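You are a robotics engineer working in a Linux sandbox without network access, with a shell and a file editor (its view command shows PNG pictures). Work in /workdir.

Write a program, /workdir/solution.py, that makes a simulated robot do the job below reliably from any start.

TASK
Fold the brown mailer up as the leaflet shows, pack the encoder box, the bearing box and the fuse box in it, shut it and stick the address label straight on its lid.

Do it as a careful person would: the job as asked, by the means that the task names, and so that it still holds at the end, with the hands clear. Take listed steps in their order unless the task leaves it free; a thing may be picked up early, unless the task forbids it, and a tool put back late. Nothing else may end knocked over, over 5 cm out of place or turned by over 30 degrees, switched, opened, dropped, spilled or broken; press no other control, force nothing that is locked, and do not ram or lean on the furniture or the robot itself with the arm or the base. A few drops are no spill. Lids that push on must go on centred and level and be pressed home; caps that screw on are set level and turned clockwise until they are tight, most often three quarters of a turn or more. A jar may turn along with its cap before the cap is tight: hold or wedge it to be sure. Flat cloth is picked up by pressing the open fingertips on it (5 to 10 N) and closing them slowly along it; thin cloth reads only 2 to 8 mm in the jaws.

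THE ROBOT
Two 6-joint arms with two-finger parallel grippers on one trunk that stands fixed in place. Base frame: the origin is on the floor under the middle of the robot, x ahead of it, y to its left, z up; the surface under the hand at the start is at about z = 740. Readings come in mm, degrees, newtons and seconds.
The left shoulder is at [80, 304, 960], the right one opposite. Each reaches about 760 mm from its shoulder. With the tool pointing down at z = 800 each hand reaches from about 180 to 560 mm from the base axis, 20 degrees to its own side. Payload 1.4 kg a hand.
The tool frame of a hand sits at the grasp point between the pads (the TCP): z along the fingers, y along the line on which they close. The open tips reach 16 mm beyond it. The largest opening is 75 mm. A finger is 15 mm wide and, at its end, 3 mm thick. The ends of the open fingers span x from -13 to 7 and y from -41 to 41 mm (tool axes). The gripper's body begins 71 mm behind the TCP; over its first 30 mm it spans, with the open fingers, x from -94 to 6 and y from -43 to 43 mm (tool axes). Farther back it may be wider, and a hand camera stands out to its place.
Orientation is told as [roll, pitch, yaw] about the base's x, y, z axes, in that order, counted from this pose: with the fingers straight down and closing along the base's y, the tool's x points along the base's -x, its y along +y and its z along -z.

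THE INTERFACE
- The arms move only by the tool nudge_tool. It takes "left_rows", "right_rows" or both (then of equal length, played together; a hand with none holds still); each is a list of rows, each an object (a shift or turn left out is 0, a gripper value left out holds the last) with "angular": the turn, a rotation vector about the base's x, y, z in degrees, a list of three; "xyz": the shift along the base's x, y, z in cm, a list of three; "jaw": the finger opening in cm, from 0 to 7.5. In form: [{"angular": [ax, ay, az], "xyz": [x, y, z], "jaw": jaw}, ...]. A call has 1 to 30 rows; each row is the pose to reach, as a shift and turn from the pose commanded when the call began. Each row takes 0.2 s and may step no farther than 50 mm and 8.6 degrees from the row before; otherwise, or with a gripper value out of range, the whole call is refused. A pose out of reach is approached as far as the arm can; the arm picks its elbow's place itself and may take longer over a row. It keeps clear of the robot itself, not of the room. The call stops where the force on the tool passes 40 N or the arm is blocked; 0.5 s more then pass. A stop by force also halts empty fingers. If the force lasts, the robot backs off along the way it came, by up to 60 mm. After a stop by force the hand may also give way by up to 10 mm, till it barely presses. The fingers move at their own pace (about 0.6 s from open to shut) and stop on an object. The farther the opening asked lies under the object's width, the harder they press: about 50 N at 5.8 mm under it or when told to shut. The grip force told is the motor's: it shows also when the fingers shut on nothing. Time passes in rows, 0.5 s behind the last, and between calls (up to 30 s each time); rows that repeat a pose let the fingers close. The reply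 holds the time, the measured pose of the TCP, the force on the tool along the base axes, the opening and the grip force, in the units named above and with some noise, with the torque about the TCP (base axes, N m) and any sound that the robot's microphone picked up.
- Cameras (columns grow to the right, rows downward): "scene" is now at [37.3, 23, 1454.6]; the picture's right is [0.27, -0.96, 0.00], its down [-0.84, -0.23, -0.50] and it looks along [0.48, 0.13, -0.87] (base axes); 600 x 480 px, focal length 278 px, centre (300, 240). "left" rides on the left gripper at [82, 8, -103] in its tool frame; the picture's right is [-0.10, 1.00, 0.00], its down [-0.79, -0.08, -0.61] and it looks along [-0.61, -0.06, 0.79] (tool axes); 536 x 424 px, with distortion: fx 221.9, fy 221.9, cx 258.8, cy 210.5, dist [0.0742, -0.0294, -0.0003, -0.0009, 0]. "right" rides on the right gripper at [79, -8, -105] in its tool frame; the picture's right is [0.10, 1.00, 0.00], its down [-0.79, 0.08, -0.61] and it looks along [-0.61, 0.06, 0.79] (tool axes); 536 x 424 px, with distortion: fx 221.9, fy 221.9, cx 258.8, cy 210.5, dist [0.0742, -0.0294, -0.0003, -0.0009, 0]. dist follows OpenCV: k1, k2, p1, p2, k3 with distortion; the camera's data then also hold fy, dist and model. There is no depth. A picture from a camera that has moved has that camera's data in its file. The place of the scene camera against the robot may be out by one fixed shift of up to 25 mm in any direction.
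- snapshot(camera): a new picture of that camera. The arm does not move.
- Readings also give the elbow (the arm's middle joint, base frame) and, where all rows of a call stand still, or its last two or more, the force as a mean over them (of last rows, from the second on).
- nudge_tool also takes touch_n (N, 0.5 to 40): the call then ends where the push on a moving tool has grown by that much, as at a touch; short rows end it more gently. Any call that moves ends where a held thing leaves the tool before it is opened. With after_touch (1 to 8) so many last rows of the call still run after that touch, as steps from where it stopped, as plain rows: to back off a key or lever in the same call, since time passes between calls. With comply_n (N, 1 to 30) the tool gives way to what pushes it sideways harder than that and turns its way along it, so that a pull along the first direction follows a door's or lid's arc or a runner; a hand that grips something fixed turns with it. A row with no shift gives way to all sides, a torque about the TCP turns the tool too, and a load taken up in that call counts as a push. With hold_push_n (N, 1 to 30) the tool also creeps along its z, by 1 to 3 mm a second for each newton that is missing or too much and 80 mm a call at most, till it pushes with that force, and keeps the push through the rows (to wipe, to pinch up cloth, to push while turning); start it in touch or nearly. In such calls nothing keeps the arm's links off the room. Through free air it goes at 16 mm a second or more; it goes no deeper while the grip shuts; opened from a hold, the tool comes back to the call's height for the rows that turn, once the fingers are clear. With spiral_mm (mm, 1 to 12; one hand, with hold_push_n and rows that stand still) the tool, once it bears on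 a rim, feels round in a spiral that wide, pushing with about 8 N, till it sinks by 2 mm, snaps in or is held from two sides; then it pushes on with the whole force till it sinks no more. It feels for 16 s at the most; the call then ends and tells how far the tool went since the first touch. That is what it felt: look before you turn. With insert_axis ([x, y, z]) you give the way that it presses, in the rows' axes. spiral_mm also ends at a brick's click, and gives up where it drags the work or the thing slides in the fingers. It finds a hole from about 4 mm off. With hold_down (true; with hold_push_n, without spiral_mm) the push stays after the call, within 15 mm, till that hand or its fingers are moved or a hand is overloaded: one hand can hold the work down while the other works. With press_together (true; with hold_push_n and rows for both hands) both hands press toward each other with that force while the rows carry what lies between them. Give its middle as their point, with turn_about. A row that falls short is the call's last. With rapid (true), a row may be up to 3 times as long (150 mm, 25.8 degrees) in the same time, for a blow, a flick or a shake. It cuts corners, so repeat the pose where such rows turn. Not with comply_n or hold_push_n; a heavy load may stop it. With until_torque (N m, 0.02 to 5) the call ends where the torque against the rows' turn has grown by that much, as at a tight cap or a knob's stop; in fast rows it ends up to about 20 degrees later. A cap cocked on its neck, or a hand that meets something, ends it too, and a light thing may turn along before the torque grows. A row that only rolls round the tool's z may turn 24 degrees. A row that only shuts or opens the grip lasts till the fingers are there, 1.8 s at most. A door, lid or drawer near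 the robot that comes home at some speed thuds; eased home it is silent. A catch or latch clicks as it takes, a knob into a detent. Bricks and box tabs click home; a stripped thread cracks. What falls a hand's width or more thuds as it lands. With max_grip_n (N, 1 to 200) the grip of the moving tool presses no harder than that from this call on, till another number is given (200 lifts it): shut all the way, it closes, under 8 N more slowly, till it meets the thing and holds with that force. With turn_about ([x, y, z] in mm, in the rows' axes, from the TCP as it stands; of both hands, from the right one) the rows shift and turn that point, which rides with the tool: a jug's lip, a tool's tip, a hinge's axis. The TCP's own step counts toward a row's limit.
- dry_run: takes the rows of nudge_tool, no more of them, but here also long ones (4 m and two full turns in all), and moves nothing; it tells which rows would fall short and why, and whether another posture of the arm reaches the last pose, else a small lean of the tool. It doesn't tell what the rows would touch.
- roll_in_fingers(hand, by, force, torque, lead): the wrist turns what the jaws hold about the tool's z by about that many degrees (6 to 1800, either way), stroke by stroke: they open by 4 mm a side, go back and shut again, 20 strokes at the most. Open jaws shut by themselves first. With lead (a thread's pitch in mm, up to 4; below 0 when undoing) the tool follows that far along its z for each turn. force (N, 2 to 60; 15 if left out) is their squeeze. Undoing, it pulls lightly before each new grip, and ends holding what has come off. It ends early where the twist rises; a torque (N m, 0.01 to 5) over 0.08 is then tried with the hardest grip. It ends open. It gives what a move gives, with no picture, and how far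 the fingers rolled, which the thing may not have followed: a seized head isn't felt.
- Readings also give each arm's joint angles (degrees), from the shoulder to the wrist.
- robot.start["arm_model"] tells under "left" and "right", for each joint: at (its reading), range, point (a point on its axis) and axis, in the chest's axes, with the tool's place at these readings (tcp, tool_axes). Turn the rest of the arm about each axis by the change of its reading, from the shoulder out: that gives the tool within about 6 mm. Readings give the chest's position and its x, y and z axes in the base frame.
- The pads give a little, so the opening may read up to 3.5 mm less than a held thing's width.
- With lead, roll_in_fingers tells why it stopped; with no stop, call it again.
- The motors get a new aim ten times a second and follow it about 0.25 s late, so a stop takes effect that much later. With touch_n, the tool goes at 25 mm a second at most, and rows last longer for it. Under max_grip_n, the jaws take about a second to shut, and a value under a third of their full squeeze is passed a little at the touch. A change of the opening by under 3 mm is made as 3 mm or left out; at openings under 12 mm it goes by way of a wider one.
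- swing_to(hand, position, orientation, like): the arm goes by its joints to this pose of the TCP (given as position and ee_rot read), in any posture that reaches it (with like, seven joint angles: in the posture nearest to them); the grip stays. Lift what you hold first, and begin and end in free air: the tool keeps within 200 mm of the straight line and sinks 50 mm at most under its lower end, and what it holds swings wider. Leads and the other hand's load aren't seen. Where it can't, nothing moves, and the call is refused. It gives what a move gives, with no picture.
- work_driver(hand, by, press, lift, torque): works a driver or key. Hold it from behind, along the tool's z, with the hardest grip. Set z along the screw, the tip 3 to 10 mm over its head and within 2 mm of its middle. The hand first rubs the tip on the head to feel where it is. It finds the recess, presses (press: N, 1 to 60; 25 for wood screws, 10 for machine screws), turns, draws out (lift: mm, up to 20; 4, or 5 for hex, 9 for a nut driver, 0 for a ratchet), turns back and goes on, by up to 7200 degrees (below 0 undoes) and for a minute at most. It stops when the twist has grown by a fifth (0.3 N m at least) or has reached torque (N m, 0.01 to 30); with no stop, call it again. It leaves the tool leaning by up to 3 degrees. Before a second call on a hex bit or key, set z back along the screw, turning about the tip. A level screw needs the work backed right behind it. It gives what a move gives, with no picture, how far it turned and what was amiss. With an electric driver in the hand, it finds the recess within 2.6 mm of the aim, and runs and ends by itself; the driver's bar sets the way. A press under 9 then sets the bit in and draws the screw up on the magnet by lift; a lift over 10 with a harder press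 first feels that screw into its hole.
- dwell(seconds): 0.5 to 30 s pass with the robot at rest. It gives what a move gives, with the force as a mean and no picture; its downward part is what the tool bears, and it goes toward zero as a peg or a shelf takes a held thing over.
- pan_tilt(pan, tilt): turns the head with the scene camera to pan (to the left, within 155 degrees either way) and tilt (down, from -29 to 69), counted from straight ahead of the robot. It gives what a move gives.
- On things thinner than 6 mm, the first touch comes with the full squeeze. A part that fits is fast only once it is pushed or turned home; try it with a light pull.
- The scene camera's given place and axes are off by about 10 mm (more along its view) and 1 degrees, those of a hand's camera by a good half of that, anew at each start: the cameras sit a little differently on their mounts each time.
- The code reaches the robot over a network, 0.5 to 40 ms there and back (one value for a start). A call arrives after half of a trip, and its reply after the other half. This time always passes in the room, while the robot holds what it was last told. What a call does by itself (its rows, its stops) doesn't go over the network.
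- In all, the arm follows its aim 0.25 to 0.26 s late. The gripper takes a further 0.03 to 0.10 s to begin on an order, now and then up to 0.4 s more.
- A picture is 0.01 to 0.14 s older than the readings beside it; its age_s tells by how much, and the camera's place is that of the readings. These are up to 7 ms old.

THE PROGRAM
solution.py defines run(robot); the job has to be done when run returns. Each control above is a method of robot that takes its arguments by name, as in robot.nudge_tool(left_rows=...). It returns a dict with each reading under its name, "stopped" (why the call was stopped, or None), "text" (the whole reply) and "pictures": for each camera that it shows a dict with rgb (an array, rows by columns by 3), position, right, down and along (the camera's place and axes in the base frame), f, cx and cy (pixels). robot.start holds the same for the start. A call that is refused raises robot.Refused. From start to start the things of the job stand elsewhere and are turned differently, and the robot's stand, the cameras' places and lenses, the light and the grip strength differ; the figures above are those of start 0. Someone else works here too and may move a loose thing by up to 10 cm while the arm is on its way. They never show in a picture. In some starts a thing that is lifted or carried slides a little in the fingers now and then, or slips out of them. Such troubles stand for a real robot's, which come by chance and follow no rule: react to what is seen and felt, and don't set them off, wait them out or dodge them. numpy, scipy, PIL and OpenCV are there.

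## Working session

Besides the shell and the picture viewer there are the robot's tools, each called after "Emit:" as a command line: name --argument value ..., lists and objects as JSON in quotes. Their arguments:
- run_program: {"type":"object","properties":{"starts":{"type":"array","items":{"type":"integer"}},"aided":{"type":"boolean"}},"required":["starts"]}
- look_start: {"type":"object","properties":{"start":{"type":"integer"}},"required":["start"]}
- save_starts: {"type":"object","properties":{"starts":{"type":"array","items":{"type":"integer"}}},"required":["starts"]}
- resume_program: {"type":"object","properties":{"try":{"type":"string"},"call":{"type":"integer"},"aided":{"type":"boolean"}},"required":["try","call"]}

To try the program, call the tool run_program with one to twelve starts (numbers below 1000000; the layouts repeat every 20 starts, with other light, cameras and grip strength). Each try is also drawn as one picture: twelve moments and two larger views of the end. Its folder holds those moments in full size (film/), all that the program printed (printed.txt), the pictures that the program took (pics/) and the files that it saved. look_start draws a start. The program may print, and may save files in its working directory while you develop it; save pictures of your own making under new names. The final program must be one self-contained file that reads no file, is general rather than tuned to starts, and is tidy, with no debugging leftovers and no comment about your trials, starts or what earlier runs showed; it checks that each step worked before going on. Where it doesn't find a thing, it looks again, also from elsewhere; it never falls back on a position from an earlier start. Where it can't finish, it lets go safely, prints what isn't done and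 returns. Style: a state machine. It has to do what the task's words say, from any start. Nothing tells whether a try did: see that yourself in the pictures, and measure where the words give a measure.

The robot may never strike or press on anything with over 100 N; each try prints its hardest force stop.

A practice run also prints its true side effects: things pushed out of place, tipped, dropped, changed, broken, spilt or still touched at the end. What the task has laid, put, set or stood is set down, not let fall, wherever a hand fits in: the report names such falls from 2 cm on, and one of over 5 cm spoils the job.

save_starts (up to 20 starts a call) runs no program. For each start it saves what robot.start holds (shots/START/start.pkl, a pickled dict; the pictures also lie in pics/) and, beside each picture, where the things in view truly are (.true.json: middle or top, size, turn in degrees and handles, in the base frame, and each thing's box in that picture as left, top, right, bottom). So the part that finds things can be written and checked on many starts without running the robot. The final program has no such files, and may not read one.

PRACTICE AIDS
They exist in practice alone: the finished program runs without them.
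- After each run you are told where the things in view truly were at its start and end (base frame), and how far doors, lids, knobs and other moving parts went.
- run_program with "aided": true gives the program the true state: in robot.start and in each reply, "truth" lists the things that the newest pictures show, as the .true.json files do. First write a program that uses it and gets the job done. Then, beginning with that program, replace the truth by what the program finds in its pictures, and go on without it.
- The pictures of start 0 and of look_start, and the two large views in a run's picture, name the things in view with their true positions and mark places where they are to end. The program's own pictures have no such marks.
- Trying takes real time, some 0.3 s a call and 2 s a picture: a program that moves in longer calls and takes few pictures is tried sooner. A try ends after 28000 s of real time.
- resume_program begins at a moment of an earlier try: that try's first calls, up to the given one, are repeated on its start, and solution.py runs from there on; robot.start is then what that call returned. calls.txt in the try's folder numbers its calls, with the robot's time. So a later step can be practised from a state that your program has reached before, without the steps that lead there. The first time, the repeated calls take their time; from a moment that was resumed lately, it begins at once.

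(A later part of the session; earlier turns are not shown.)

```bash
cd /workdir; cat src/a_geom.py src/b_motion.py
```

```text
import copy
import functools
import re

import cv2
import numpy as np
from scipy.sparse.csgraph import dijkstra
from scipy.spatial import ConvexHull
from scipy.spatial.transform import Rotation

X, Y, Z = np.eye(3)
SIDES = ("left", "right")


# ------------------------------------------------------------------ geometry

def unit(v):
    v = np.asarray(v, float)
    return v / np.linalg.norm(v, axis=-1, keepdims=True)


def turn(rotvec):
    """Matrix of a rotation vector in degrees."""
    return cv2.Rodrigues(np.radians(np.asarray(rotvec, float)))[0]


def rotvec(R):
    return Rotation.from_matrix(R).as_rotvec(degrees=True)


def wrap(deg, period=360.0):
    return (deg + period / 2) % period - period / 2


def cosd(deg):
    return np.cos(np.radians(deg))


def sind(deg):
    return np.sin(np.radians(deg))


class Pose:
    """A rigid frame: origin p (mm) and axes R (columns)."""

    def __init__(self, p=(0, 0, 0), R=np.eye(3)):
        self.p = np.array(p, float)
        self.R = np.array(R, float)

    def __mul__(self, other):
        return Pose(self.p + self.R @ other.p, self.R @ other.R)

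    def __call__(self, points):
        return np.asarray(points, float) @ self.R.T + self.p

    def inv(self):
        return Pose(-self.R.T @ self.p, self.R.T)

    def shifted(self, shift):
        return Pose(self.p + shift, self.R)

    def nudged(self, six):
        return Pose(self.p + six[:3], turn(six[3:6]) @ self.R)

    def minus(self, other):
        return np.r_[self.p - other.p, rotvec(self.R @ other.R.T)]

    def toward(self, other, share):
        return self.nudged(other.minus(self) * share)

    @property
    def yaw(self):
        return np.degrees(np.arctan2(self.R[1, 0], self.R[0, 0]))


def flat_pose(x, y, z, yaw):
    return Pose((x, y, z), turn(Z * yaw))


FINGERS_DOWN = np.diag([-1.0, 1.0, -1.0])


def from_rpy(rpy):
    return Rotation.from_euler("xyz", rpy, degrees=True).as_matrix() @ FINGERS_DOWN


def tool_axes(along, camera_side):
    """Tool axes with the fingers along one direction and the camera toward another."""
    z = unit(along)
    y = unit(np.cross(z, camera_side))
    return np.column_stack([np.cross(y, z), y, z])


# ---------------------------------------------------------------- kinematics

JOINT_MIN = np.array([-148, -88, 15, -88, 2, -118.0])
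JOINT_MAX = np.array([173, 118, 175, 88, 178, 118.0])
UPPER_ARM, FOREARM, WRIST = 264.0, np.array([245.0, 0, 60]), 74.0
WRIST_TO_TCP = np.array([44.0, 0, 166.3])
TOOL_AT_ZERO = np.array([[0, 0, 1], [0, 1, 0], [-1, 0, 0.0]])


class Linkage:
    """One arm's kinematics; joint angles in degrees as the robot reads them."""

    def __init__(self, side):
        self.sign = 1 if side == "right" else -1
        self.root = np.array([60.0, -300.0 * self.sign, 960.0])

    def chain(self, q):
        """The tool's pose, and a point and the axis of each joint."""
        s = self.sign
        R1 = turn(Z * s * q[0])
        R2 = R1 @ turn(Y * q[1])
        R3 = R2 @ turn(Y * (q[2] - 90))
        R4 = R3 @ turn(Y * q[3])
        R5 = R4 @ turn(Z * s * (90 - q[4]))
        R = R5 @ turn(X * s * q[5]) @ TOOL_AT_ZERO
        shoulder = self.root + 20 * R1[:, 0]
        elbow = shoulder + UPPER_ARM * R2[:, 2]
        bend = elbow + R3 @ FOREARM
        wrist = bend + WRIST * R4[:, 0]
        points = np.array([self.root, shoulder, elbow, bend, wrist, wrist])
        axes = np.array([s * Z, R1[:, 1], R1[:, 1], R1[:, 1], -s * R4[:, 2], s * R5[:, 0]])
        return Pose(wrist + R @ WRIST_TO_TCP, R), points, axes

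    def forward(self, q):
        return self.chain(q)[0]

    def spine(self, q):
        """Points along the arm from the shoulder to the end of the wrist's motor."""
        _, points, axes = self.chain(q)
        return np.vstack([points[1:5], points[4] - 45 * self.sign * axes[4]])

    def inverse(self, pose):
        """Joint angles for a pose, or a stack of poses; beyond reach the elbow's angle comes out under its limit."""
        x, y, up = np.moveaxis(pose.p - pose.R @ WRIST_TO_TCP - self.root, -1, 0)
        azimuth = np.degrees(np.arctan2(y, x))
        along, across = pose.R[..., 2], pose.R[..., 0]
        ahead = lambda v: v[..., 0] * cosd(azimuth) + v[..., 1] * sind(azimuth)
        aside = lambda v: v[..., 1] * cosd(azimuth) - v[..., 0] * sind(azimuth)
        swing = np.degrees(np.arcsin(np.clip(aside(along), -1, 1)))
        pitch = wrap(np.degrees(np.arctan2(-along[..., 2], ahead(along))) - 90) + 90
        out = np.hypot(x, y) - 20 - WRIST * cosd(pitch)
        up = up + WRIST * sind(pitch)
        fore = np.linalg.norm(FOREARM)
        c = (out ** 2 + up ** 2 - UPPER_ARM ** 2 - fore ** 2) / (2 * UPPER_ARM * fore)
        bend = np.arccos(np.clip(c, -1, 1))
        q2 = np.degrees(np.arctan2(out, up) - np.arctan2(fore * np.sin(bend), UPPER_ARM + fore * np.cos(bend)))
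        q3 = np.degrees(bend + np.arctan2(FOREARM[2], FOREARM[0]))
        forward = ahead(across) * cosd(pitch) - across[..., 2] * sind(pitch)
        upward = ahead(across) * sind(pitch) + across[..., 2] * cosd(pitch)
        roll = np.degrees(np.arctan2(aside(across) * cosd(swing) - forward * sind(swing), -upward))
        s = self.sign
        return np.stack([s * azimuth, q2, q3 - 100 * np.maximum(c - 1, 0), pitch - q2 - q3 + 90, 90 - s * swing, s * roll], -1)

    def jacobian(self, q):
        """Metres of the TCP per radian of each joint."""
        pose, points, axes = self.chain(q)
        return np.cross(axes, (pose.p - points) / 1000).T


def hand_parts(width):
    """The hand as convex clouds of points in its tool's axes: two fingers, body, wrist and camera."""
    block = lambda xs, ys, zs: np.array([(x, y, z) for x in xs for y in ys for z in zs], float)
    finger = np.vstack([block((-9, 7), (0, 3), (16,)), block((-32, 7), (0, 6), (-14,)), block((-75, 7), (0, 25), (-53, -70))])
    return [(finger + Y * width / 2) * [1, s, 1] for s in (-1, 1)] + [
        block((-94, -44, 8), (-44, 0, 44), (-60, -101)), block((-80, -8), (-36, 36), (-101, -200)),
        block((60, 110), (-30, 30), (-90, -135))]


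@functools.cache
def hand_faces(width):
    """The planes that bound each of the hand's parts."""
    return [np.unique(ConvexHull(part).equations.round(3), axis=0) for part in hand_parts(width)]


def hand_gap(pose, width, points):
    """How far each point lies from the hand, at the least."""
    local = (points - pose.p) @ pose.R
    return np.min([(local @ faces[:, :3].T + faces[:, 3]).max(1) for faces in hand_faces(round(width))], 0)


def segment_gap(a, b, points):
    along = np.clip((points - a) @ (b - a) / ((b - a) @ (b - a)), 0, 1)
    return np.linalg.norm(points - a - along[:, None] * (b - a), axis=1)


def hand_cloud(width):
    """Points all over the hand."""
    parts = hand_parts(width)
    return np.vstack([((part[:, None] + part) / 2)[np.triu_indices(len(part))] for part in parts])


BULK = np.vstack(hand_parts(60)[2:])
BULK_LEVEL = np.where(np.arange(len(BULK)) >= len(BULK) - len(hand_parts(60)[-1]), 855, 900)


def trunk_gap(bulk):
    """How far a hand, given by its BULK points along the last axis but one, keeps off the robot's shelf and shoulders."""
    x, y, z = np.moveaxis(bulk, -1, 0)
    return np.min([np.maximum(x - 165, z - BULK_LEVEL), x - 70, np.hypot(x - 60, np.abs(y) - 300) - 85], 0).min(-1)

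# -------------------------------------------------------------------- motion

PLAY = np.array([0.42, 0.6, 0.95, 1.27, 1.03, 0.82])     # degrees by which friction holds each joint back
PLAY_PER_LOAD = np.array([0.0, 0.1, 0.0, 0.0, 0.0, 0.0])
DROOP = np.array([0.0, -0.25, -0.08, 0.0, 0.0, 0.0])
STIFFNESS = np.array([80.0, 80, 80, 10, 10, 10])         # N m per radian
BACKLASH = np.array([0.18, 0.01, 0.0, 0.02, 0.06, 0.03])
FLEX = 0.07                                              # the links' give, as a share of the motors'
SAG = np.array([0.0, 0.06, 0.03, 0.35, 0.5, 0.1])        # degrees per N m of the arm's own weight
MASSES = np.array([1.5, 1.0, 0.45, 0.4, 0.75])
MOST_STRAIN = 80.0                                       # mm by which a command may lie beyond what the hand touches
ROW_MM, ROW_DEG, MAX_ROWS = 48.0, 8.3, 30

# What calibration finds for each arm: joint offsets, the shift and turn of its root, those of its camera.
USUAL_ERRORS = np.r_[np.zeros(10), -0.93, np.zeros(7)]
ERROR_SPREAD = np.r_[1, 0.4, 0.4, 4, 2, 4, 15, 8, 8, 0.25, 0.25, 0.25, 5, 5, 5, 0.5, 0.5, 0.5]


class Step:
    """One row of a hand's path: true pose, opening (mm) and the force (N) to press with."""

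    def __init__(self, pose, jaw=None, push=None):
        self.pose, self.jaw, self.push = pose, jaw, np.zeros(3) if push is None else push


class Arm:
    def __init__(self, side, reading):
        self.side = side
        self.link = Linkage(side)
        self.errors = USUAL_ERRORS.copy()
        self.read(reading)
        self.command = self.link.forward(self.q)
        self.mount = self.command.inv() * View(reading["pictures"][side]).pose
        self.cast = None
        self.heading = np.zeros(6)
        self.goal = self.pose
        self.jaw = self.width

    def read(self, reading):
        get = lambda name: reading[f"{self.side}_{name}"]
        self.q = self.link.inverse(Pose(get("position"), from_rpy(get("ee_rot"))))
        self.force = np.array(get("ft_force"))
        self.width = get("grip_width")
        self.squeeze = get("gripper_force")

    def weight(self, q):
        """The torque (N m) of the arm's own weight at each joint."""
        pose, points, axes = self.link.chain(q)
        centres = np.vstack([(points[1:5] + points[2:]) / 2, pose([-35, 0, -95])])
        torques = np.cross((centres - points[:, None]) / 1000, -9.81 * Z) @ axes[..., None]
        return np.triu(torques[..., 0], -1) @ MASSES

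    def root(self, errors):
        R = turn(errors[9:12])
        return Pose(self.link.root + errors[6:9] - R @ self.link.root, R)

    def tool(self, joints, errors):
        return self.root(errors) * self.link.forward(joints + errors[:6])

    def camera(self, joints, errors):
        return self.tool(joints, errors) * self.mount.nudged(errors[12:])

    @property
    def joints(self):
        """The joint readings with what the gears and links give way."""
        lead = self.link.inverse(self.command) - self.q
        return self.q + SAG * self.weight(self.q) - BACKLASH * np.clip(lead / PLAY, -1, 1) - FLEX * lead

    @property
    def pose(self):
        return self.tool(self.joints, self.errors)

    def joints_for(self, pose):
        q = self.link.inverse(self.root(self.errors).inv() * pose) - self.errors[:6]
        return q - SAG * self.weight(q)

    def margin(self, pose):
        """Degrees left to the nearest joint limit, for a pose or a stack of poses; below zero it is out of reach."""
        root = self.root(self.errors).inv()
        q = self.link.inverse(Pose(root(pose.p), root.R @ pose.R)) - self.errors[:6]
        return np.minimum(q - JOINT_MIN, JOINT_MAX - q).min(-1)

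    def solids(self):
        """The hand and the forearm as convex clouds of points."""
        pose, spine = self.pose, self.link.spine(self.q)
        cube = np.array([(x, y, z) for x in (-1, 1) for y in (-1, 1) for z in (-1, 1)]) * 42
        links = [np.vstack([a + cube, b + cube]) for a, b in zip(spine, spine[1:])]
        return [pose(part) for part in hand_parts(self.width)] + links

    def commands(self, steps):
        """Poses to command so that the joints, held back by friction, follow the steps."""
        q, poses = self.q.copy(), []
        for step in steps:
            wanted = self.joints_for(step.pose)
            moving = np.abs(wanted - q) > 0.2
            self.heading = np.where(moving, np.sign(wanted - q), 0.7 * self.heading)
            q = np.where(moving, wanted, q)
            J = self.link.jacobian(wanted)
            torque = J.T @ step.push
            torque /= max(1, 1000 * np.linalg.norm(J @ (torque / STIFFNESS)) / MOST_STRAIN)
            play = PLAY + PLAY_PER_LOAD * np.abs(torque - self.weight(wanted))
            aim = wanted + DROOP + self.heading * BACKLASH + (1 + FLEX) * (self.heading * play + np.degrees(torque / STIFFNESS))
            poses.append(self.link.forward(np.clip(aim, JOINT_MIN + 0.5, JOINT_MAX - 0.5)))
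        return poses


def line(start, end, mm=40.0, deg=7.0, jaw=None, push=None):
    """Steps along a straight line."""
    d = end.minus(start)
    n = int(max(1, np.ceil(np.linalg.norm(d[:3]) / mm), np.ceil(np.linalg.norm(d[3:]) / deg)))
    return [Step(start.nudged(d * (i + 1) / n), jaw, push) for i in range(n)]


class Route:
    """The shortest way for a hand between two poses that keeps off the obstacles, by way of some trial poses."""

    MARGIN = 20.0

    def __init__(self, arm, start, end, width, end_width, obstacles):
        self.arm, self.obstacles = arm, obstacles
        self.ends = [(pose, w, min(self.gap(pose, w), self.MARGIN)) for pose, w in ((start, width), (end, end_width))]
        nodes = [start, end] + [pose for pose in self.trials(start, end) if self.gap(pose, max(width, end_width)) > 5]
        places, axes = np.array([n.p for n in nodes]), np.array([n.R for n in nodes])
        angles = np.degrees(np.arccos(np.clip((np.einsum("aij,bij->ab", axes, axes) - 1) / 2, -1, 1)))
        cost = np.hypot(np.linalg.norm(places - places[:, None], axis=-1), 4 * angles) + 30
        known = set()
        while True:
            before, path = dijkstra(cost, indices=0, return_predecessors=True)[1], [1]
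            while path[0]:
                path.insert(0, before[path[0]])
            fresh = set(zip(path, path[1:])) - known
            if not fresh or len(known) > 400:
                break
            for a, b in fresh:
                cost[a, b] += self.penalty(nodes[a], nodes[b], end_width if a else max(width, end_width * (b == 1)))
            known |= fresh
        self.poses = [nodes[i] for i in path]

    def trials(self, start, end):
        chance = np.random.default_rng(0)
        poses = [pose.shifted(way * far) for pose in (start, end) for way in (Z, -pose.R[:, 2]) for far in (45, 100, 170)]
        for _ in range(60):
            pose = start.toward(end, chance.uniform())
            pose.p += chance.normal(0, 90, 3)
            pose.p[2] = chance.uniform(830, 1030)
            poses.append(pose.nudged(np.r_[0, 0, 0, chance.normal(0, 10, 3)]))
        return poses

    def gap(self, pose, width):
        """The least room around the hand and forearm; a joint near its limit counts as little room."""
        points, radii = self.obstacles[:, :3], self.obstacles[:, 3]
        spine = self.arm.link.spine(self.arm.link.inverse(pose))[1:]
        links = np.min([segment_gap(a, b, points) for a, b in zip(spine, spine[1:])], 0) - 36
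        lowest = pose(np.vstack(hand_parts(width)))[:, 2].min() - TABLE - CARD
        return min((np.minimum(hand_gap(pose, width, points), links) - radii).min(), lowest,
                   trunk_gap(pose(BULK)) + self.MARGIN, 5 * self.arm.margin(pose) + self.MARGIN)

    def penalty(self, a, b, width):
        for step in line(a, b, 20, 8)[::-1]:
            wanted = min([self.MARGIN] + [room + 0.2 * np.linalg.norm(step.pose.p - pose.p) for pose, _, room in self.ends])
            lack = wanted - 2 - self.gap(step.pose, width)
            if lack > 0:
                return 2000 + 100 * max(lack, *(wanted - self.gap(s.pose, width) for s in line(a, b, 45, 15)))
        return 0


class Rig:
    """Both arms, moved by true poses."""

    def __init__(self, robot):
        self.robot = robot
        self.arms = {side: Arm(side, robot.start) for side in SIDES}
        self.left, self.right = self.arms["left"], self.arms["right"]
        self.reply = robot.start
        self.mailer, self.clutter, self.clicks = None, np.zeros((0, 3)), 0

    def take(self, reply):
        self.reply = reply
        self.clicks += "heard: click" in reply["text"]
        for arm in self.arms.values():
            arm.read(reply)

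    def play(self, paths, settle=0, **options):
        """Runs {arm: steps} together, the shorter path waiting at its end, then rests for some rows."""
        count = max(len(steps) for steps in paths.values()) + settle
        tracks = {}
        for arm, steps in paths.items():
            aims = list(zip(arm.commands(steps), (step.jaw for step in steps)))
            tracks[arm] = [(arm.command, None)] + aims + aims[-1:] * (count - len(steps))
            arm.goal = steps[-1].pose
        rows = []
        for i in range(count):
            gaps = [track[i + 1][0].minus(track[i][0]) for track in tracks.values()]
            parts = int(max(max(np.linalg.norm(g[:3]) / ROW_MM, np.linalg.norm(g[3:]) / ROW_DEG) for g in gaps)) + 1
            for k in range(1, parts + 1):
                rows.append({arm: (track[i][0].toward(track[i + 1][0], k / parts), track[i + 1][1])
                             for arm, track in tracks.items()})
        while rows:
            done = self.send(rows[:MAX_ROWS], options)
            if not done:
                return False
            rows = self.bridge(rows[done:])
        return True

    def bridge(self, rows):
        """The rows, led in from where the hands are commanded now."""
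        if not rows:
            return rows
        gaps = [pose.minus(arm.command) for arm, (pose, _) in rows[0].items()]
        parts = int(max(max(np.linalg.norm(g[:3]) / ROW_MM, np.linalg.norm(g[3:]) / ROW_DEG) for g in gaps)) + 1
        return [{arm: (arm.command.toward(pose, k / parts), None) for arm, (pose, _) in rows[0].items()}
                for k in range(1, parts)] + rows

    def send(self, rows, options):
        """One call; returns how many rows are done, or 0 if it was stopped by anything but a giving grip."""
        arguments = dict(options)
        for arm in rows[0]:
            sent = arguments[f"{arm.side}_rows"] = []
            for row in rows:
                pose, jaw = row[arm]
                d = pose.minus(arm.command)
                sent.append({"xyz": (d[:3] / 10).tolist(), "angular": d[3:].tolist()})
                if jaw is not None:
                    sent[-1]["jaw"] = jaw / 10
                    arm.jaw = jaw
        self.take(self.robot.nudge_tool(**arguments))
        stop = self.reply["stopped"] or ""
        whole = not stop and "short" not in self.reply["text"]
        gave = re.search(r"row (\d+).*left the tool", stop)
        for arm in self.arms.values() if stop else rows[0]:
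            arm.command = rows[-1][arm][0] if whole else arm.link.forward(arm.q)
            if not whole and not gave:
                arm.goal = arm.pose
        if not whole:
            print("call cut short:", self.reply["stopped"], [t for t in self.reply["text"].split("\n") if "short" in t])
        return len(rows) if whole else max(int(gave.group(1)) - 1, 1) if gave else 0

    def resync(self, arm):
        """After a stop the robot sets its own command: finds it again by rocking the joints in free air."""
        middle, misses = arm.link.inverse(arm.command), []
        for sway in (-2.5, 2.5):
            aim = middle + sway * np.array([0.5, -0.8, 1, -1, 1, 1])
            halfway = arm.command.toward(arm.link.forward(aim), 0.5)
            self.send([{arm: (pose, None)} for pose in [halfway] + [arm.link.forward(aim)] * 3], {})
            misses.append(arm.q + DROOP - aim)
        arm.command = arm.link.forward(aim + np.mean(misses, 0))
        arm.goal = arm.pose

    def go(self, arm, pose, settle=0, **how):
        return self.play({arm: line(arm.goal, pose, **how)}, settle)

    def obstacles(self, arm):
        """Points that a hand must keep off, each with a radius."""
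        other = self.left if arm is self.right else self.right
        spine = other.link.spine(other.q)
        links = np.vstack([np.linspace(a, b, 6) for a, b in zip(spine, spine[1:])])
        clouds = [(self.mailer.skin(), CARD / 2), (self.clutter, 5), (other.pose(hand_cloud(other.width)), 8), (links, 50)]
        return np.vstack([np.c_[cloud, np.full(len(cloud), radius)] for cloud, radius in clouds])

    def reach(self, arm, pose, jaw=None):
        """Through free air to a pose."""
        ways = Route(arm, arm.goal, pose, arm.width, arm.width if jaw is None else jaw, self.obstacles(arm)).poses
        steps = line(*ways[:2]) if len(ways) > 2 else []
        for a, b in list(zip(ways, ways[1:]))[len(ways) > 2:]:
            steps += [Step(a, jaw)] + line(a, b, jaw=jaw)
        return self.play({arm: steps})

    def look(self, arm):
        """A picture from a hand's camera, placed by the calibration, with the arms masked out."""
        view = View(self.robot.snapshot(camera=arm.side)["pictures"][arm.side], arm.cast)
        view.pose, view.joints = arm.camera(arm.joints, arm.errors), arm.joints
        for other in self.arms.values():
            for solid in other.solids()[:3 if other is arm else None]:
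                view.hide(solid, 5)
        return view
```

```bash
cd /workdir; cat src/c_camera.py src/d_mailer.py src/e_fit.py
```

```text
# ------------------------------------------------------------------- cameras

CARD_WARMTH = 0.28      # by how much log(red / blue) of the card exceeds the table's


class View:
    """A picture with its lens and the pose of its camera. Colours are told against the table's, once that is given."""

    def __init__(self, picture, white=np.ones(3)):
        self.rgb = np.asarray(picture["rgb"])
        u, _, v = np.linalg.svd(np.column_stack([picture["right"], picture["down"], picture["along"]]))
        self.pose = Pose(picture["position"], u @ v)
        self.f = np.array([picture["f"], picture.get("fy", picture["f"])], float)
        self.c = np.array([picture["cx"], picture["cy"]], float)
        self.dist = np.array(picture.get("dist", np.zeros(5)), float)
        self.open = np.ones(self.rgb.shape[:2], np.float32)
        self.doubt = np.array([1.2] * 3 + [0.2] * 3)                # of the camera's pose: mm and degrees
        self.balance(white)

    def balance(self, white):
        self.soft = (cv2.GaussianBlur(self.rgb.astype(np.float32), (0, 0), 0.8) + 1) / white.astype(np.float32)
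        self.light = self.soft.mean(-1)
        self.tint = np.log(self.soft[..., 0] / self.soft[..., 2]) / CARD_WARMTH       # 0 on the table, 1 on the card
        self.brown = self.soft[..., 0] - self.soft[..., 2]
        self.shade = self.light / np.percentile(self.light[::4, ::4], 85)

    def table_colour(self, centre, reach):
        """The colour of the table, from a patch around a point that shows both it and the card."""
        patch = centre + np.mgrid[-1:1:60j, -1:1:60j, 0:1].reshape(3, -1).T * [*reach, 0]
        pixels = self.project(patch)
        pixels = pixels[self.sees(patch, pixels) & (sample(self.open, pixels, 0) == 1)]
        colours = sample(cv2.GaussianBlur(self.rgb.astype(np.float32), (0, 0), 1.2) + 1, pixels)
        colours = colours[colours.sum(1) > 0.6 * np.percentile(colours.sum(1), 80)]
        warmth, levels = np.log(colours[:, 0] / colours[:, 2]), np.arange(-0.3, 0.8, 0.01)
        share = lambda level, width: (np.abs(warmth - level[:, None]) < width).mean(1)
        level = levels[(share(levels, 0.025) * share(levels + CARD_WARMTH, 0.06)).argmax()]
        colour = np.median(colours[np.abs(warmth - level) < 0.05], 0)
        return colour / colour.mean()

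    def hide(self, cloud, margin):
        """Marks the part of the picture that a convex thing covers."""
        ahead = (cloud - self.pose.p) @ self.pose.R[:, 2] > 5
        if ahead.sum() >= 3:
            hull = cv2.convexHull(np.clip(self.project(cloud[ahead]), -3000, 3000).astype(np.int32))
            cv2.fillConvexPoly(self.open, hull, 0)
            cv2.polylines(self.open, [hull], True, 0, 2 * margin)

    def card(self):
        """At half size: 1 where the picture shows card, -1 where it shows something else, 0 where it cannot tell."""
        vote = np.clip(3 * self.tint - 1.5, -1, 1) * np.clip(self.shade * 6 - 0.8, 0, 1) * self.open
        vote[self.tint > 3.2] = 0
        return vote[::2, ::2]

    def at(self, pose):
        other = copy.copy(self)
        other.pose = pose
        return other

    def project(self, points):
        local = (np.asarray(points, float) - self.pose.p) @ self.pose.R
        depth = np.maximum(local[..., 2], 1.0)
        x, y = local[..., 0] / depth, local[..., 1] / depth
        r2 = np.minimum(x * x + y * y, 2.6)
        k1, k2, p1, p2, k3 = self.dist
        gain = 1 + r2 * (k1 + r2 * (k2 + r2 * k3))
        return np.stack([x * gain + 2 * p1 * x * y + p2 * (r2 + 2 * x * x),
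                         y * gain + p1 * (r2 + 2 * y * y) + 2 * p2 * x * y], -1) * self.f + self.c

    def rays(self, pixels):
        pixels = np.asarray(pixels, float)
        lens = np.array([[self.f[0], 0, self.c[0]], [0, self.f[1], self.c[1]], [0, 0, 1]])
        flat = cv2.undistortPointsIter(pixels.reshape(-1, 1, 2), lens, self.dist, None, None, (3, 30, 1e-6))
        flat = flat.reshape(pixels.shape)
        return np.concatenate([flat, np.ones_like(flat[..., :1])], -1) @ self.pose.R.T

    def on_level(self, pixels, z):
        rays = self.rays(pixels)
        return self.pose.p + rays * (z - self.pose.p[2]) / rays[..., 2:]

    def inside(self, pixels, border=3):
        height, width = self.light.shape
        return ((pixels >= border) & (pixels < [width - border, height - border])).all(-1)

    def sees(self, points, pixels):
        local = (points - self.pose.p) @ self.pose.R
        return self.inside(pixels) & (local[..., 2] > 0.55 * np.linalg.norm(local, axis=-1))


def sample(image, pixels, outside=np.nan):
    pixels = np.asarray(pixels, np.float32)
    grid = pixels if pixels.ndim == 3 else pixels[None]
    values = cv2.remap(image, grid[..., 0], grid[..., 1], cv2.INTER_LINEAR, borderValue=(outside,) * 4)
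    return values if pixels.ndim == 3 else values[0]



# ---------------------------------------------------------------- the mailer
# Its frame lies in the middle of its floor's upper face: x along its length, y toward the lid.
# Panels are drawn where they lie in the flat blank; -1 names its left side and +1 its right.

TABLE, CARD = 740.0, 3.0
HALF_DEPTH, HALF_LENGTH, WALL = 46.5, 88.2, 73.0
EAR_HINGE, WING_HINGE, INNER_HINGE, INNER_END = 85.0, 77.0, 168.1, 239.5
LID_HINGE, TUCK_HINGE = 119.4, 209.1
EAR = [(85, 49.7), (123, 49.7), (126.7, 53.5), (126.7, 102), (101.5, 116.5), (85, 117.7)]
WING = [(77, 122), (90, 124), (105, 130), (120, 140), (133, 153), (140.7, 161), (140.7, 180.5), (77, 202.5)]


class Panel:
    def __init__(self, name, parent, hinge, out, outline):
        self.name, self.parent = name, parent
        self.hinge = np.array([*hinge, -CARD / 2])
        self.out = np.array(out, float)
        self.outline = np.array(outline, float)
        if cv2.contourArea(self.outline.astype(np.float32), True) < 0:
            self.outline = self.outline[::-1]


def across(half):
    """An outline that is the same left and right."""
    return half + [(-x, y) for x, y in half[::-1]]


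def side_panels(s):
    strip = lambda half: [(s * x, y) for x, y in half] + [(s * x, -y) for x, y in half[::-1]]
    return [
        Panel(("outer", s), "floor", (s * HALF_LENGTH, 0), s * X, strip([(88.2, 48), (161.5, 48)])),
        Panel(("top", s), ("outer", s), (s * 161.2, 0), s * X, strip([(161.2, 44), (168.1, 43.7)])),
        Panel(("inner", s), ("top", s), (s * INNER_HINGE, 0), s * X,
              strip([(168.1, 43.6), (239.4, 41.1), (239.4, 9), (243, 7)])),
        Panel(("ear", s, -1), ("wall", -1), (s * EAR_HINGE, 0), s * X, [(s * x, -y) for x, y in EAR]),
        Panel(("ear", s, 1), ("wall", 1), (s * EAR_HINGE, 0), s * X, [(s * x, y) for x, y in EAR]),
        Panel(("wing", s), "lid", (s * WING_HINGE, 0), s * X, [(s * x, y) for x, y in WING])]


PANELS = [
    Panel("floor", None, (0, 0), X, across([(88.2, -46.5), (88.2, 46.5)])),
    Panel(("wall", -1), "floor", (0, -HALF_DEPTH), -Y, across([(85, -46.5), (85, -119), (11, -119), (8, -111), (1, -108)])),
    Panel(("wall", 1), "floor", (0, HALF_DEPTH), Y, across([(85, 46.5), (85, 119.4)])),
    Panel("lid", ("wall", 1), (0, LID_HINGE), Y, across([(77.4, 119.4), (77.4, 209.6)])),
    Panel("tuck", "lid", (0, TUCK_HINGE), Y, across([(72, 209.1), (71, 257), (69, 264), (64, 271), (57, 275)])),
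] + side_panels(-1) + side_panels(1)
INDEX = {panel.name: i for i, panel in enumerate(PANELS)}


def rim_samples(spacing=4.0, phase=0.5):
    """Points on the panels' borders, the outward direction at each and the panel it belongs to."""
    points, outward, owner = [], [], []
    for i, panel in enumerate(PANELS):
        for a, b in zip(panel.outline, np.roll(panel.outline, -1, 0)):
            n = int(np.linalg.norm(b - a) / spacing) + (phase == 0)
            for k in range(n):
                points.append([*(a + (b - a) * (k + phase) / n), -CARD / 2])
                outward.append(unit([b[1] - a[1], a[0] - b[0], 0]))
                owner.append(i)
    return np.array(points), np.array(outward), np.array(owner)


def panel_map():
    """For each half millimetre of the flat blank, the panel there, or -1."""
    chart = np.full((1200, 1200), -1, np.int16)
    for i, panel in enumerate(PANELS):
        cv2.fillPoly(chart, [np.round((panel.outline + 300) * 32).astype(np.int32)], i, shift=4)
    return chart


RIM, RIM_OUT, RIM_PANEL = rim_samples()
CORNERS, _, CORNER_PANEL = rim_samples(45.0, 0.0)
PANEL_MAP = panel_map()
GRID = np.argwhere(PANEL_MAP[::36, ::36] >= 0) * 36
SKIN = np.vstack([RIM[::3], np.c_[GRID[:, ::-1] / 2 - 300, np.full(len(GRID), -CARD / 2)]])
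SKIN_PANEL = np.r_[RIM_PANEL[::3], PANEL_MAP[tuple(GRID.T)]]


class Mailer:
    """Where the mailer lies and how far each of its creases is bent."""

    def __init__(self, place, angles=None):
        self.place = np.array(place, float)
        self.angles = np.zeros(len(PANELS)) if angles is None else np.array(angles, float)
        self.pose = flat_pose(place[0], place[1], TABLE + CARD, place[2])
        self.frames = [self.pose]
        for panel, angle in zip(PANELS[1:], self.angles[1:]):
            R = turn(np.array([panel.out[1], -panel.out[0], 0]) * angle)
            self.frames.append(self.frames[INDEX[panel.parent]] * Pose(panel.hinge - R @ panel.hinge, R))
        self.origins = np.array([frame.p for frame in self.frames])
        self.axes = np.array([frame.R for frame in self.frames])

    def __getitem__(self, name):
        return self.angles[INDEX[name]]

    def frame(self, name):
        return self.frames[INDEX[name]]

    def bent(self, changes):
        angles = self.angles.copy()
        for name, angle in changes.items():
            angles[INDEX[name]] = angle
        return Mailer(self.place, angles)

    def locate(self, points, owners):
        return self.origins[owners] + np.einsum("nij,nj->ni", self.axes[owners], points)

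    def skin(self):
        """Points all over what stands up from the table."""
        points = self.locate(SKIN, SKIN_PANEL)
        return points[points[:, 2] > TABLE + 2 * CARD]

    def changed(self, change):
        return Mailer(self.place + change[:3], self.angles + change[3:])

    def silhouette(self, view):
        """The pixels that it covers, at half size."""
        mask = np.zeros_like(view.light[::2, ::2], np.uint8)
        pixels = np.round(np.clip(view.project(self.locate(CORNERS, CORNER_PANEL)), -4000, 4000) * 8).astype(np.int32)
        for i in range(len(PANELS)):
            cv2.fillPoly(mask, [pixels[CORNER_PANEL == i]], 1, shift=4)
        return mask > 0

    def covers(self, eye, rays, faces=(0, -CARD)):
        """Which rays from the eye meet the card."""
        start = np.einsum("pij,pi->pj", self.axes, eye - self.origins)[:, None]
        way = rays @ self.axes
        hit = np.zeros(len(rays), bool)
        for z in faces:
            reach = (z - start[..., 2]) / (way[..., 2] + 1e-9)
            cell = np.clip((start[..., :2] + way[..., :2] * reach[..., None] + 300) * 2 + 0.5, 0, 1199).astype(int)
            hit |= ((PANEL_MAP[cell[..., 1], cell[..., 0]] == np.arange(len(PANELS))[:, None]) & (reach > 0)).any(0)
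        return hit


class Contour:
    """The points at which a view should see the card against something else."""

    def __init__(self, view, mailer):
        axes = mailer.axes[RIM_PANEL]
        eye = np.einsum("nij,ni->nj", axes, view.pose.p - mailer.origins[RIM_PANEL]) - RIM
        face = -np.sign(eye[:, 2] * (eye * RIM_OUT).sum(1))
        points = RIM + Z * face[:, None] * CARD / 2
        world = mailer.locate(points, RIM_PANEL)
        pixels = view.project(world)
        tangent = view.project(mailer.locate(points + np.cross(Z, RIM_OUT), RIM_PANEL)) - pixels
        normal = unit(np.c_[-tangent[:, 1], tangent[:, 0]] + 1e-9)
        inward = view.project(mailer.locate(points - 0.2 * RIM_OUT - Z * face[:, None] * 0.2, RIM_PANEL)) - pixels
        normal *= -np.sign((normal * inward).sum(1, keepdims=True))
        keep = np.nonzero(view.sees(world, pixels) & (np.linalg.norm(tangent, axis=1) > 0.12))[0]
        for gap in (2.0, 5.0):
            if len(keep):
                keep = keep[~mailer.covers(view.pose.p, view.rays(pixels[keep] + gap * normal[keep]))]
        self.index, self.points, self.owners = keep, points[keep], RIM_PANEL[keep]
        self.pixels, self.normal = pixels[keep], normal[keep]
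        self.weight = np.minimum(np.linalg.norm(tangent[keep], axis=1), 1) ** 0.5

    def select(self, chosen):
        for name, values in list(vars(self).items()):
            setattr(self, name, values[chosen])
        return self

    def match(self, view, reach):
        """Moves each pixel to the nearby border of the card's colour, and drops those that find none."""
        offsets = np.arange(-reach - 2, reach + 2.01, 0.5)
        strips = self.pixels[:, None] + self.normal[:, None] * offsets[:, None]
        brown, tint, shade, free = (sample(image, strips, 0) for image in (view.brown, view.tint, view.shade, view.open))
        step = brown[:, :-6] - brown[:, 6:]
        strength = np.clip(tint[:, :-8], 0, 1) - np.clip(tint[:, 8:], 0, 1)
        strength[(np.minimum(free[:, 8:], free[:, :-8]) < 1) | (shade[:, 8:] < 0.3)] = 0
        best = (strength * (1 - 0.3 * (offsets[4:-4] / (reach + 1)) ** 2)).argmax(1)
        step = np.where(np.abs(np.arange(step.shape[1]) - 1 - best[:, None]) <= 4, step, 0)
        weight = np.maximum(step - 0.7 * step.max(1, keepdims=True), 0) + 1e-9
        self.pixels = self.pixels + self.normal * ((weight * offsets[3:-3]).sum(1) / weight.sum(1))[:, None]
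        return self.select(strength[np.arange(len(best)), best] > 0.4)

    def misses(self, view, mailer):
        return ((view.project(mailer.locate(self.points, self.owners)) - self.pixels) * self.normal).sum(1)


# ------------------------------------------------- fitting it to the pictures

PIXEL_NOISE = 2.0       # of one border point, allowing for the errors that its neighbours share


def doubts(shift=0.0, yaw=0.0, angles=()):
    """The spread of the mailer's place and of the named creases' angles."""
    doubt = np.r_[shift, shift, yaw, np.zeros(len(PANELS))]
    for name in angles:
        doubt[3 + INDEX[name]] = angles[name]
    return doubt


def slopes(function, x, step=0.05):
    value = function(x)
    return value, np.column_stack([(function(x + step * way) - value) / step for way in np.eye(len(x))])


def robust_step(misses, J, x, spread, scale):
    """The change of x that best removes the misses, outliers aside, and the information it rests on."""
    change = np.zeros(len(x))
    for _ in range(6):
        weight = 1 / (1 + ((misses + J @ change) / scale) ** 2)
        information = J.T @ (J * weight[:, None])
        change = -np.linalg.solve(information + np.diag(spread ** -2.0), J.T @ (misses * weight) + x / spread ** 2)
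    return change, information


class Fit:
    """Lays the mailer onto some views, each unknown held near its guess by its spread."""

    def __init__(self, views, guess, doubt):
        self.given, self.guess, self.free = views, guess, np.nonzero(doubt)[0]
        self.spread = np.concatenate([doubt[self.free]] + [view.doubt for view in views])
        self.x = np.zeros(len(self.spread))
        self.search()
        for reach in (9, 6, 4, 3):
            self.refine(reach)
        self.mailer, self.views = self.state(self.x)

    def state(self, x):
        change = np.zeros(3 + len(PANELS))
        change[self.free] = x[:len(self.free)]
        nudges = x[len(self.free):].reshape(-1, 6)
        return self.guess.changed(change), [v.at(v.pose.nudged(six)) for v, six in zip(self.given, nudges)]

    def search(self):
        """Tries the doubtful unknowns one by one for the silhouette that holds the most card."""
        votes = [view.card() for view in self.given]

        def score(x):
            mailer, views = self.state(x)
            held = sum(vote[mailer.silhouette(view)].sum() for vote, view in zip(votes, views))
            return held - 5 * ((x / self.spread) ** 2).sum()

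        best = score(self.x)
        for share in (0.8, 0.4, 0.2, 0.1):
            for i in np.nonzero(self.spread * share > 0.7)[0]:
                tries = [self.x + np.eye(len(self.x))[i] * self.spread[i] * share * k for k in (-3, -2, -1, 1, 2, 3)]
                scores = [score(x) for x in tries]
                if max(scores) > best:
                    best, self.x = max(scores), tries[int(np.argmax(scores))]

    def refine(self, reach):
        mailer, views = self.state(self.x)
        expected = [Contour(view, mailer) for view in views]
        self.expected = sum(len(c.index) for c in expected)
        self.contours = [c.match(view, reach) for c, view in zip(expected, views)]

        def misses(x):
            mailer, views = self.state(x)
            return np.concatenate([c.misses(v, mailer) * c.weight for c, v in zip(self.contours, views)]) / PIXEL_NOISE

        value, J = slopes(misses, self.x)
        change, self.information = robust_step(value, J, self.x, self.spread, reach / 4 / PIXEL_NOISE)
        self.x = self.x + change
        self.agreeing = int((np.abs(value + J @ change) * PIXEL_NOISE < 1).sum())

    def spread_left(self):
        """How uncertain the mailer's place and angles still are."""
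        variance = np.diag(np.linalg.inv(self.information + np.diag(self.spread ** -2.0)))
        left = np.zeros(3 + len(PANELS))
        left[self.free] = np.sqrt(variance[:len(self.free)])
        return left


# --------------------------------------------------------------- calibration

FINGER_CORNERS = np.array([[5.1, -39.6, 16], [5.1, 39.6, 16]])      # the open fingers' points as their camera sees them


def find_fingertip(view, near):
    """The pixel of a dark finger's point near an expected pixel, or NaN."""
    x0, y0 = np.round(near).astype(int) - [30, 35]
    patch = cv2.resize(view.light[y0:y0 + 75, x0:x0 + 60], None, fx=4, fy=4, interpolation=cv2.INTER_CUBIC)
    dark, bright = np.percentile(patch[-40:], 15), np.percentile(patch[:60], 50)
    labels = cv2.connectedComponents((patch < (dark + bright) / 2).astype(np.uint8))[1]
    roots = labels[-1][labels[-1] > 0]
    if bright > 1.8 * dark and len(roots):
        ys, xs = np.nonzero(labels == np.bincount(roots).argmax())
        top = ys.min()
        if top >= 4 and np.ptp(xs[ys < top + 30]) <= 70:
            return (np.array([xs[ys < top + 8].mean(), top - 0.5]) + 0.5) / 4 - 0.5 + [x0, y0]
    return np.full(2, np.nan)


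class Sighting:
    """Where a hand's camera was against the flat blank, and how well the picture tells it."""

    def __init__(self, arm, view, blank):
        self.arm, self.joints, self.view = arm, view.joints, view
        fit = Fit([view], blank, doubts())
        self.camera, self.agreeing = blank.pose.inv() * fit.views[0].pose, fit.agreeing
        spread = np.linalg.inv(fit.information + 1e-4 * np.eye(6)) + np.diag([0.3] * 3 + [0.06] * 3) ** 2
        self.weight = np.linalg.cholesky(np.linalg.inv(spread)).T
        expected = view.at(arm.mount.nudged(arm.errors[12:])).project(FINGER_CORNERS)
        self.tips = np.array([find_fingertip(view, pixel) for pixel in expected])

    def misses(self, errors, blank):
        tips = self.view.at(self.arm.mount.nudged(errors[12:])).project(FINGER_CORNERS) - self.tips
        pose = self.arm.camera(self.joints, errors).minus(blank.pose * self.camera)
        return np.r_[self.weight @ pose, np.nan_to_num(tips).ravel() / 1.5]


def calibrate(arms, sightings, blank):
    """Sets the arms' errors to agree with the sightings; returns the blank's place and the typical miss."""
    spread = np.r_[30, 30, 10, np.tile(ERROR_SPREAD, len(arms))]
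    errors = lambda x: dict(zip(arms, x[3:].reshape(len(arms), -1) + USUAL_ERRORS))

    def misses(x):
        placed, each = Mailer(blank.place + x[:3]), errors(x)
        return np.concatenate([s.misses(each[s.arm], placed) for s in sightings])

    x = np.zeros(len(spread))
    for scale in (50, 10, 3, 2):
        value, J = slopes(misses, x)
        x = x + robust_step(value, J, x, spread, scale)[0]
    for arm in arms:
        arm.errors = errors(x)[arm]
    return Mailer(blank.place + x[:3]), float(np.median(np.abs(misses(x).reshape(-1, 10)[:, :6])))
```

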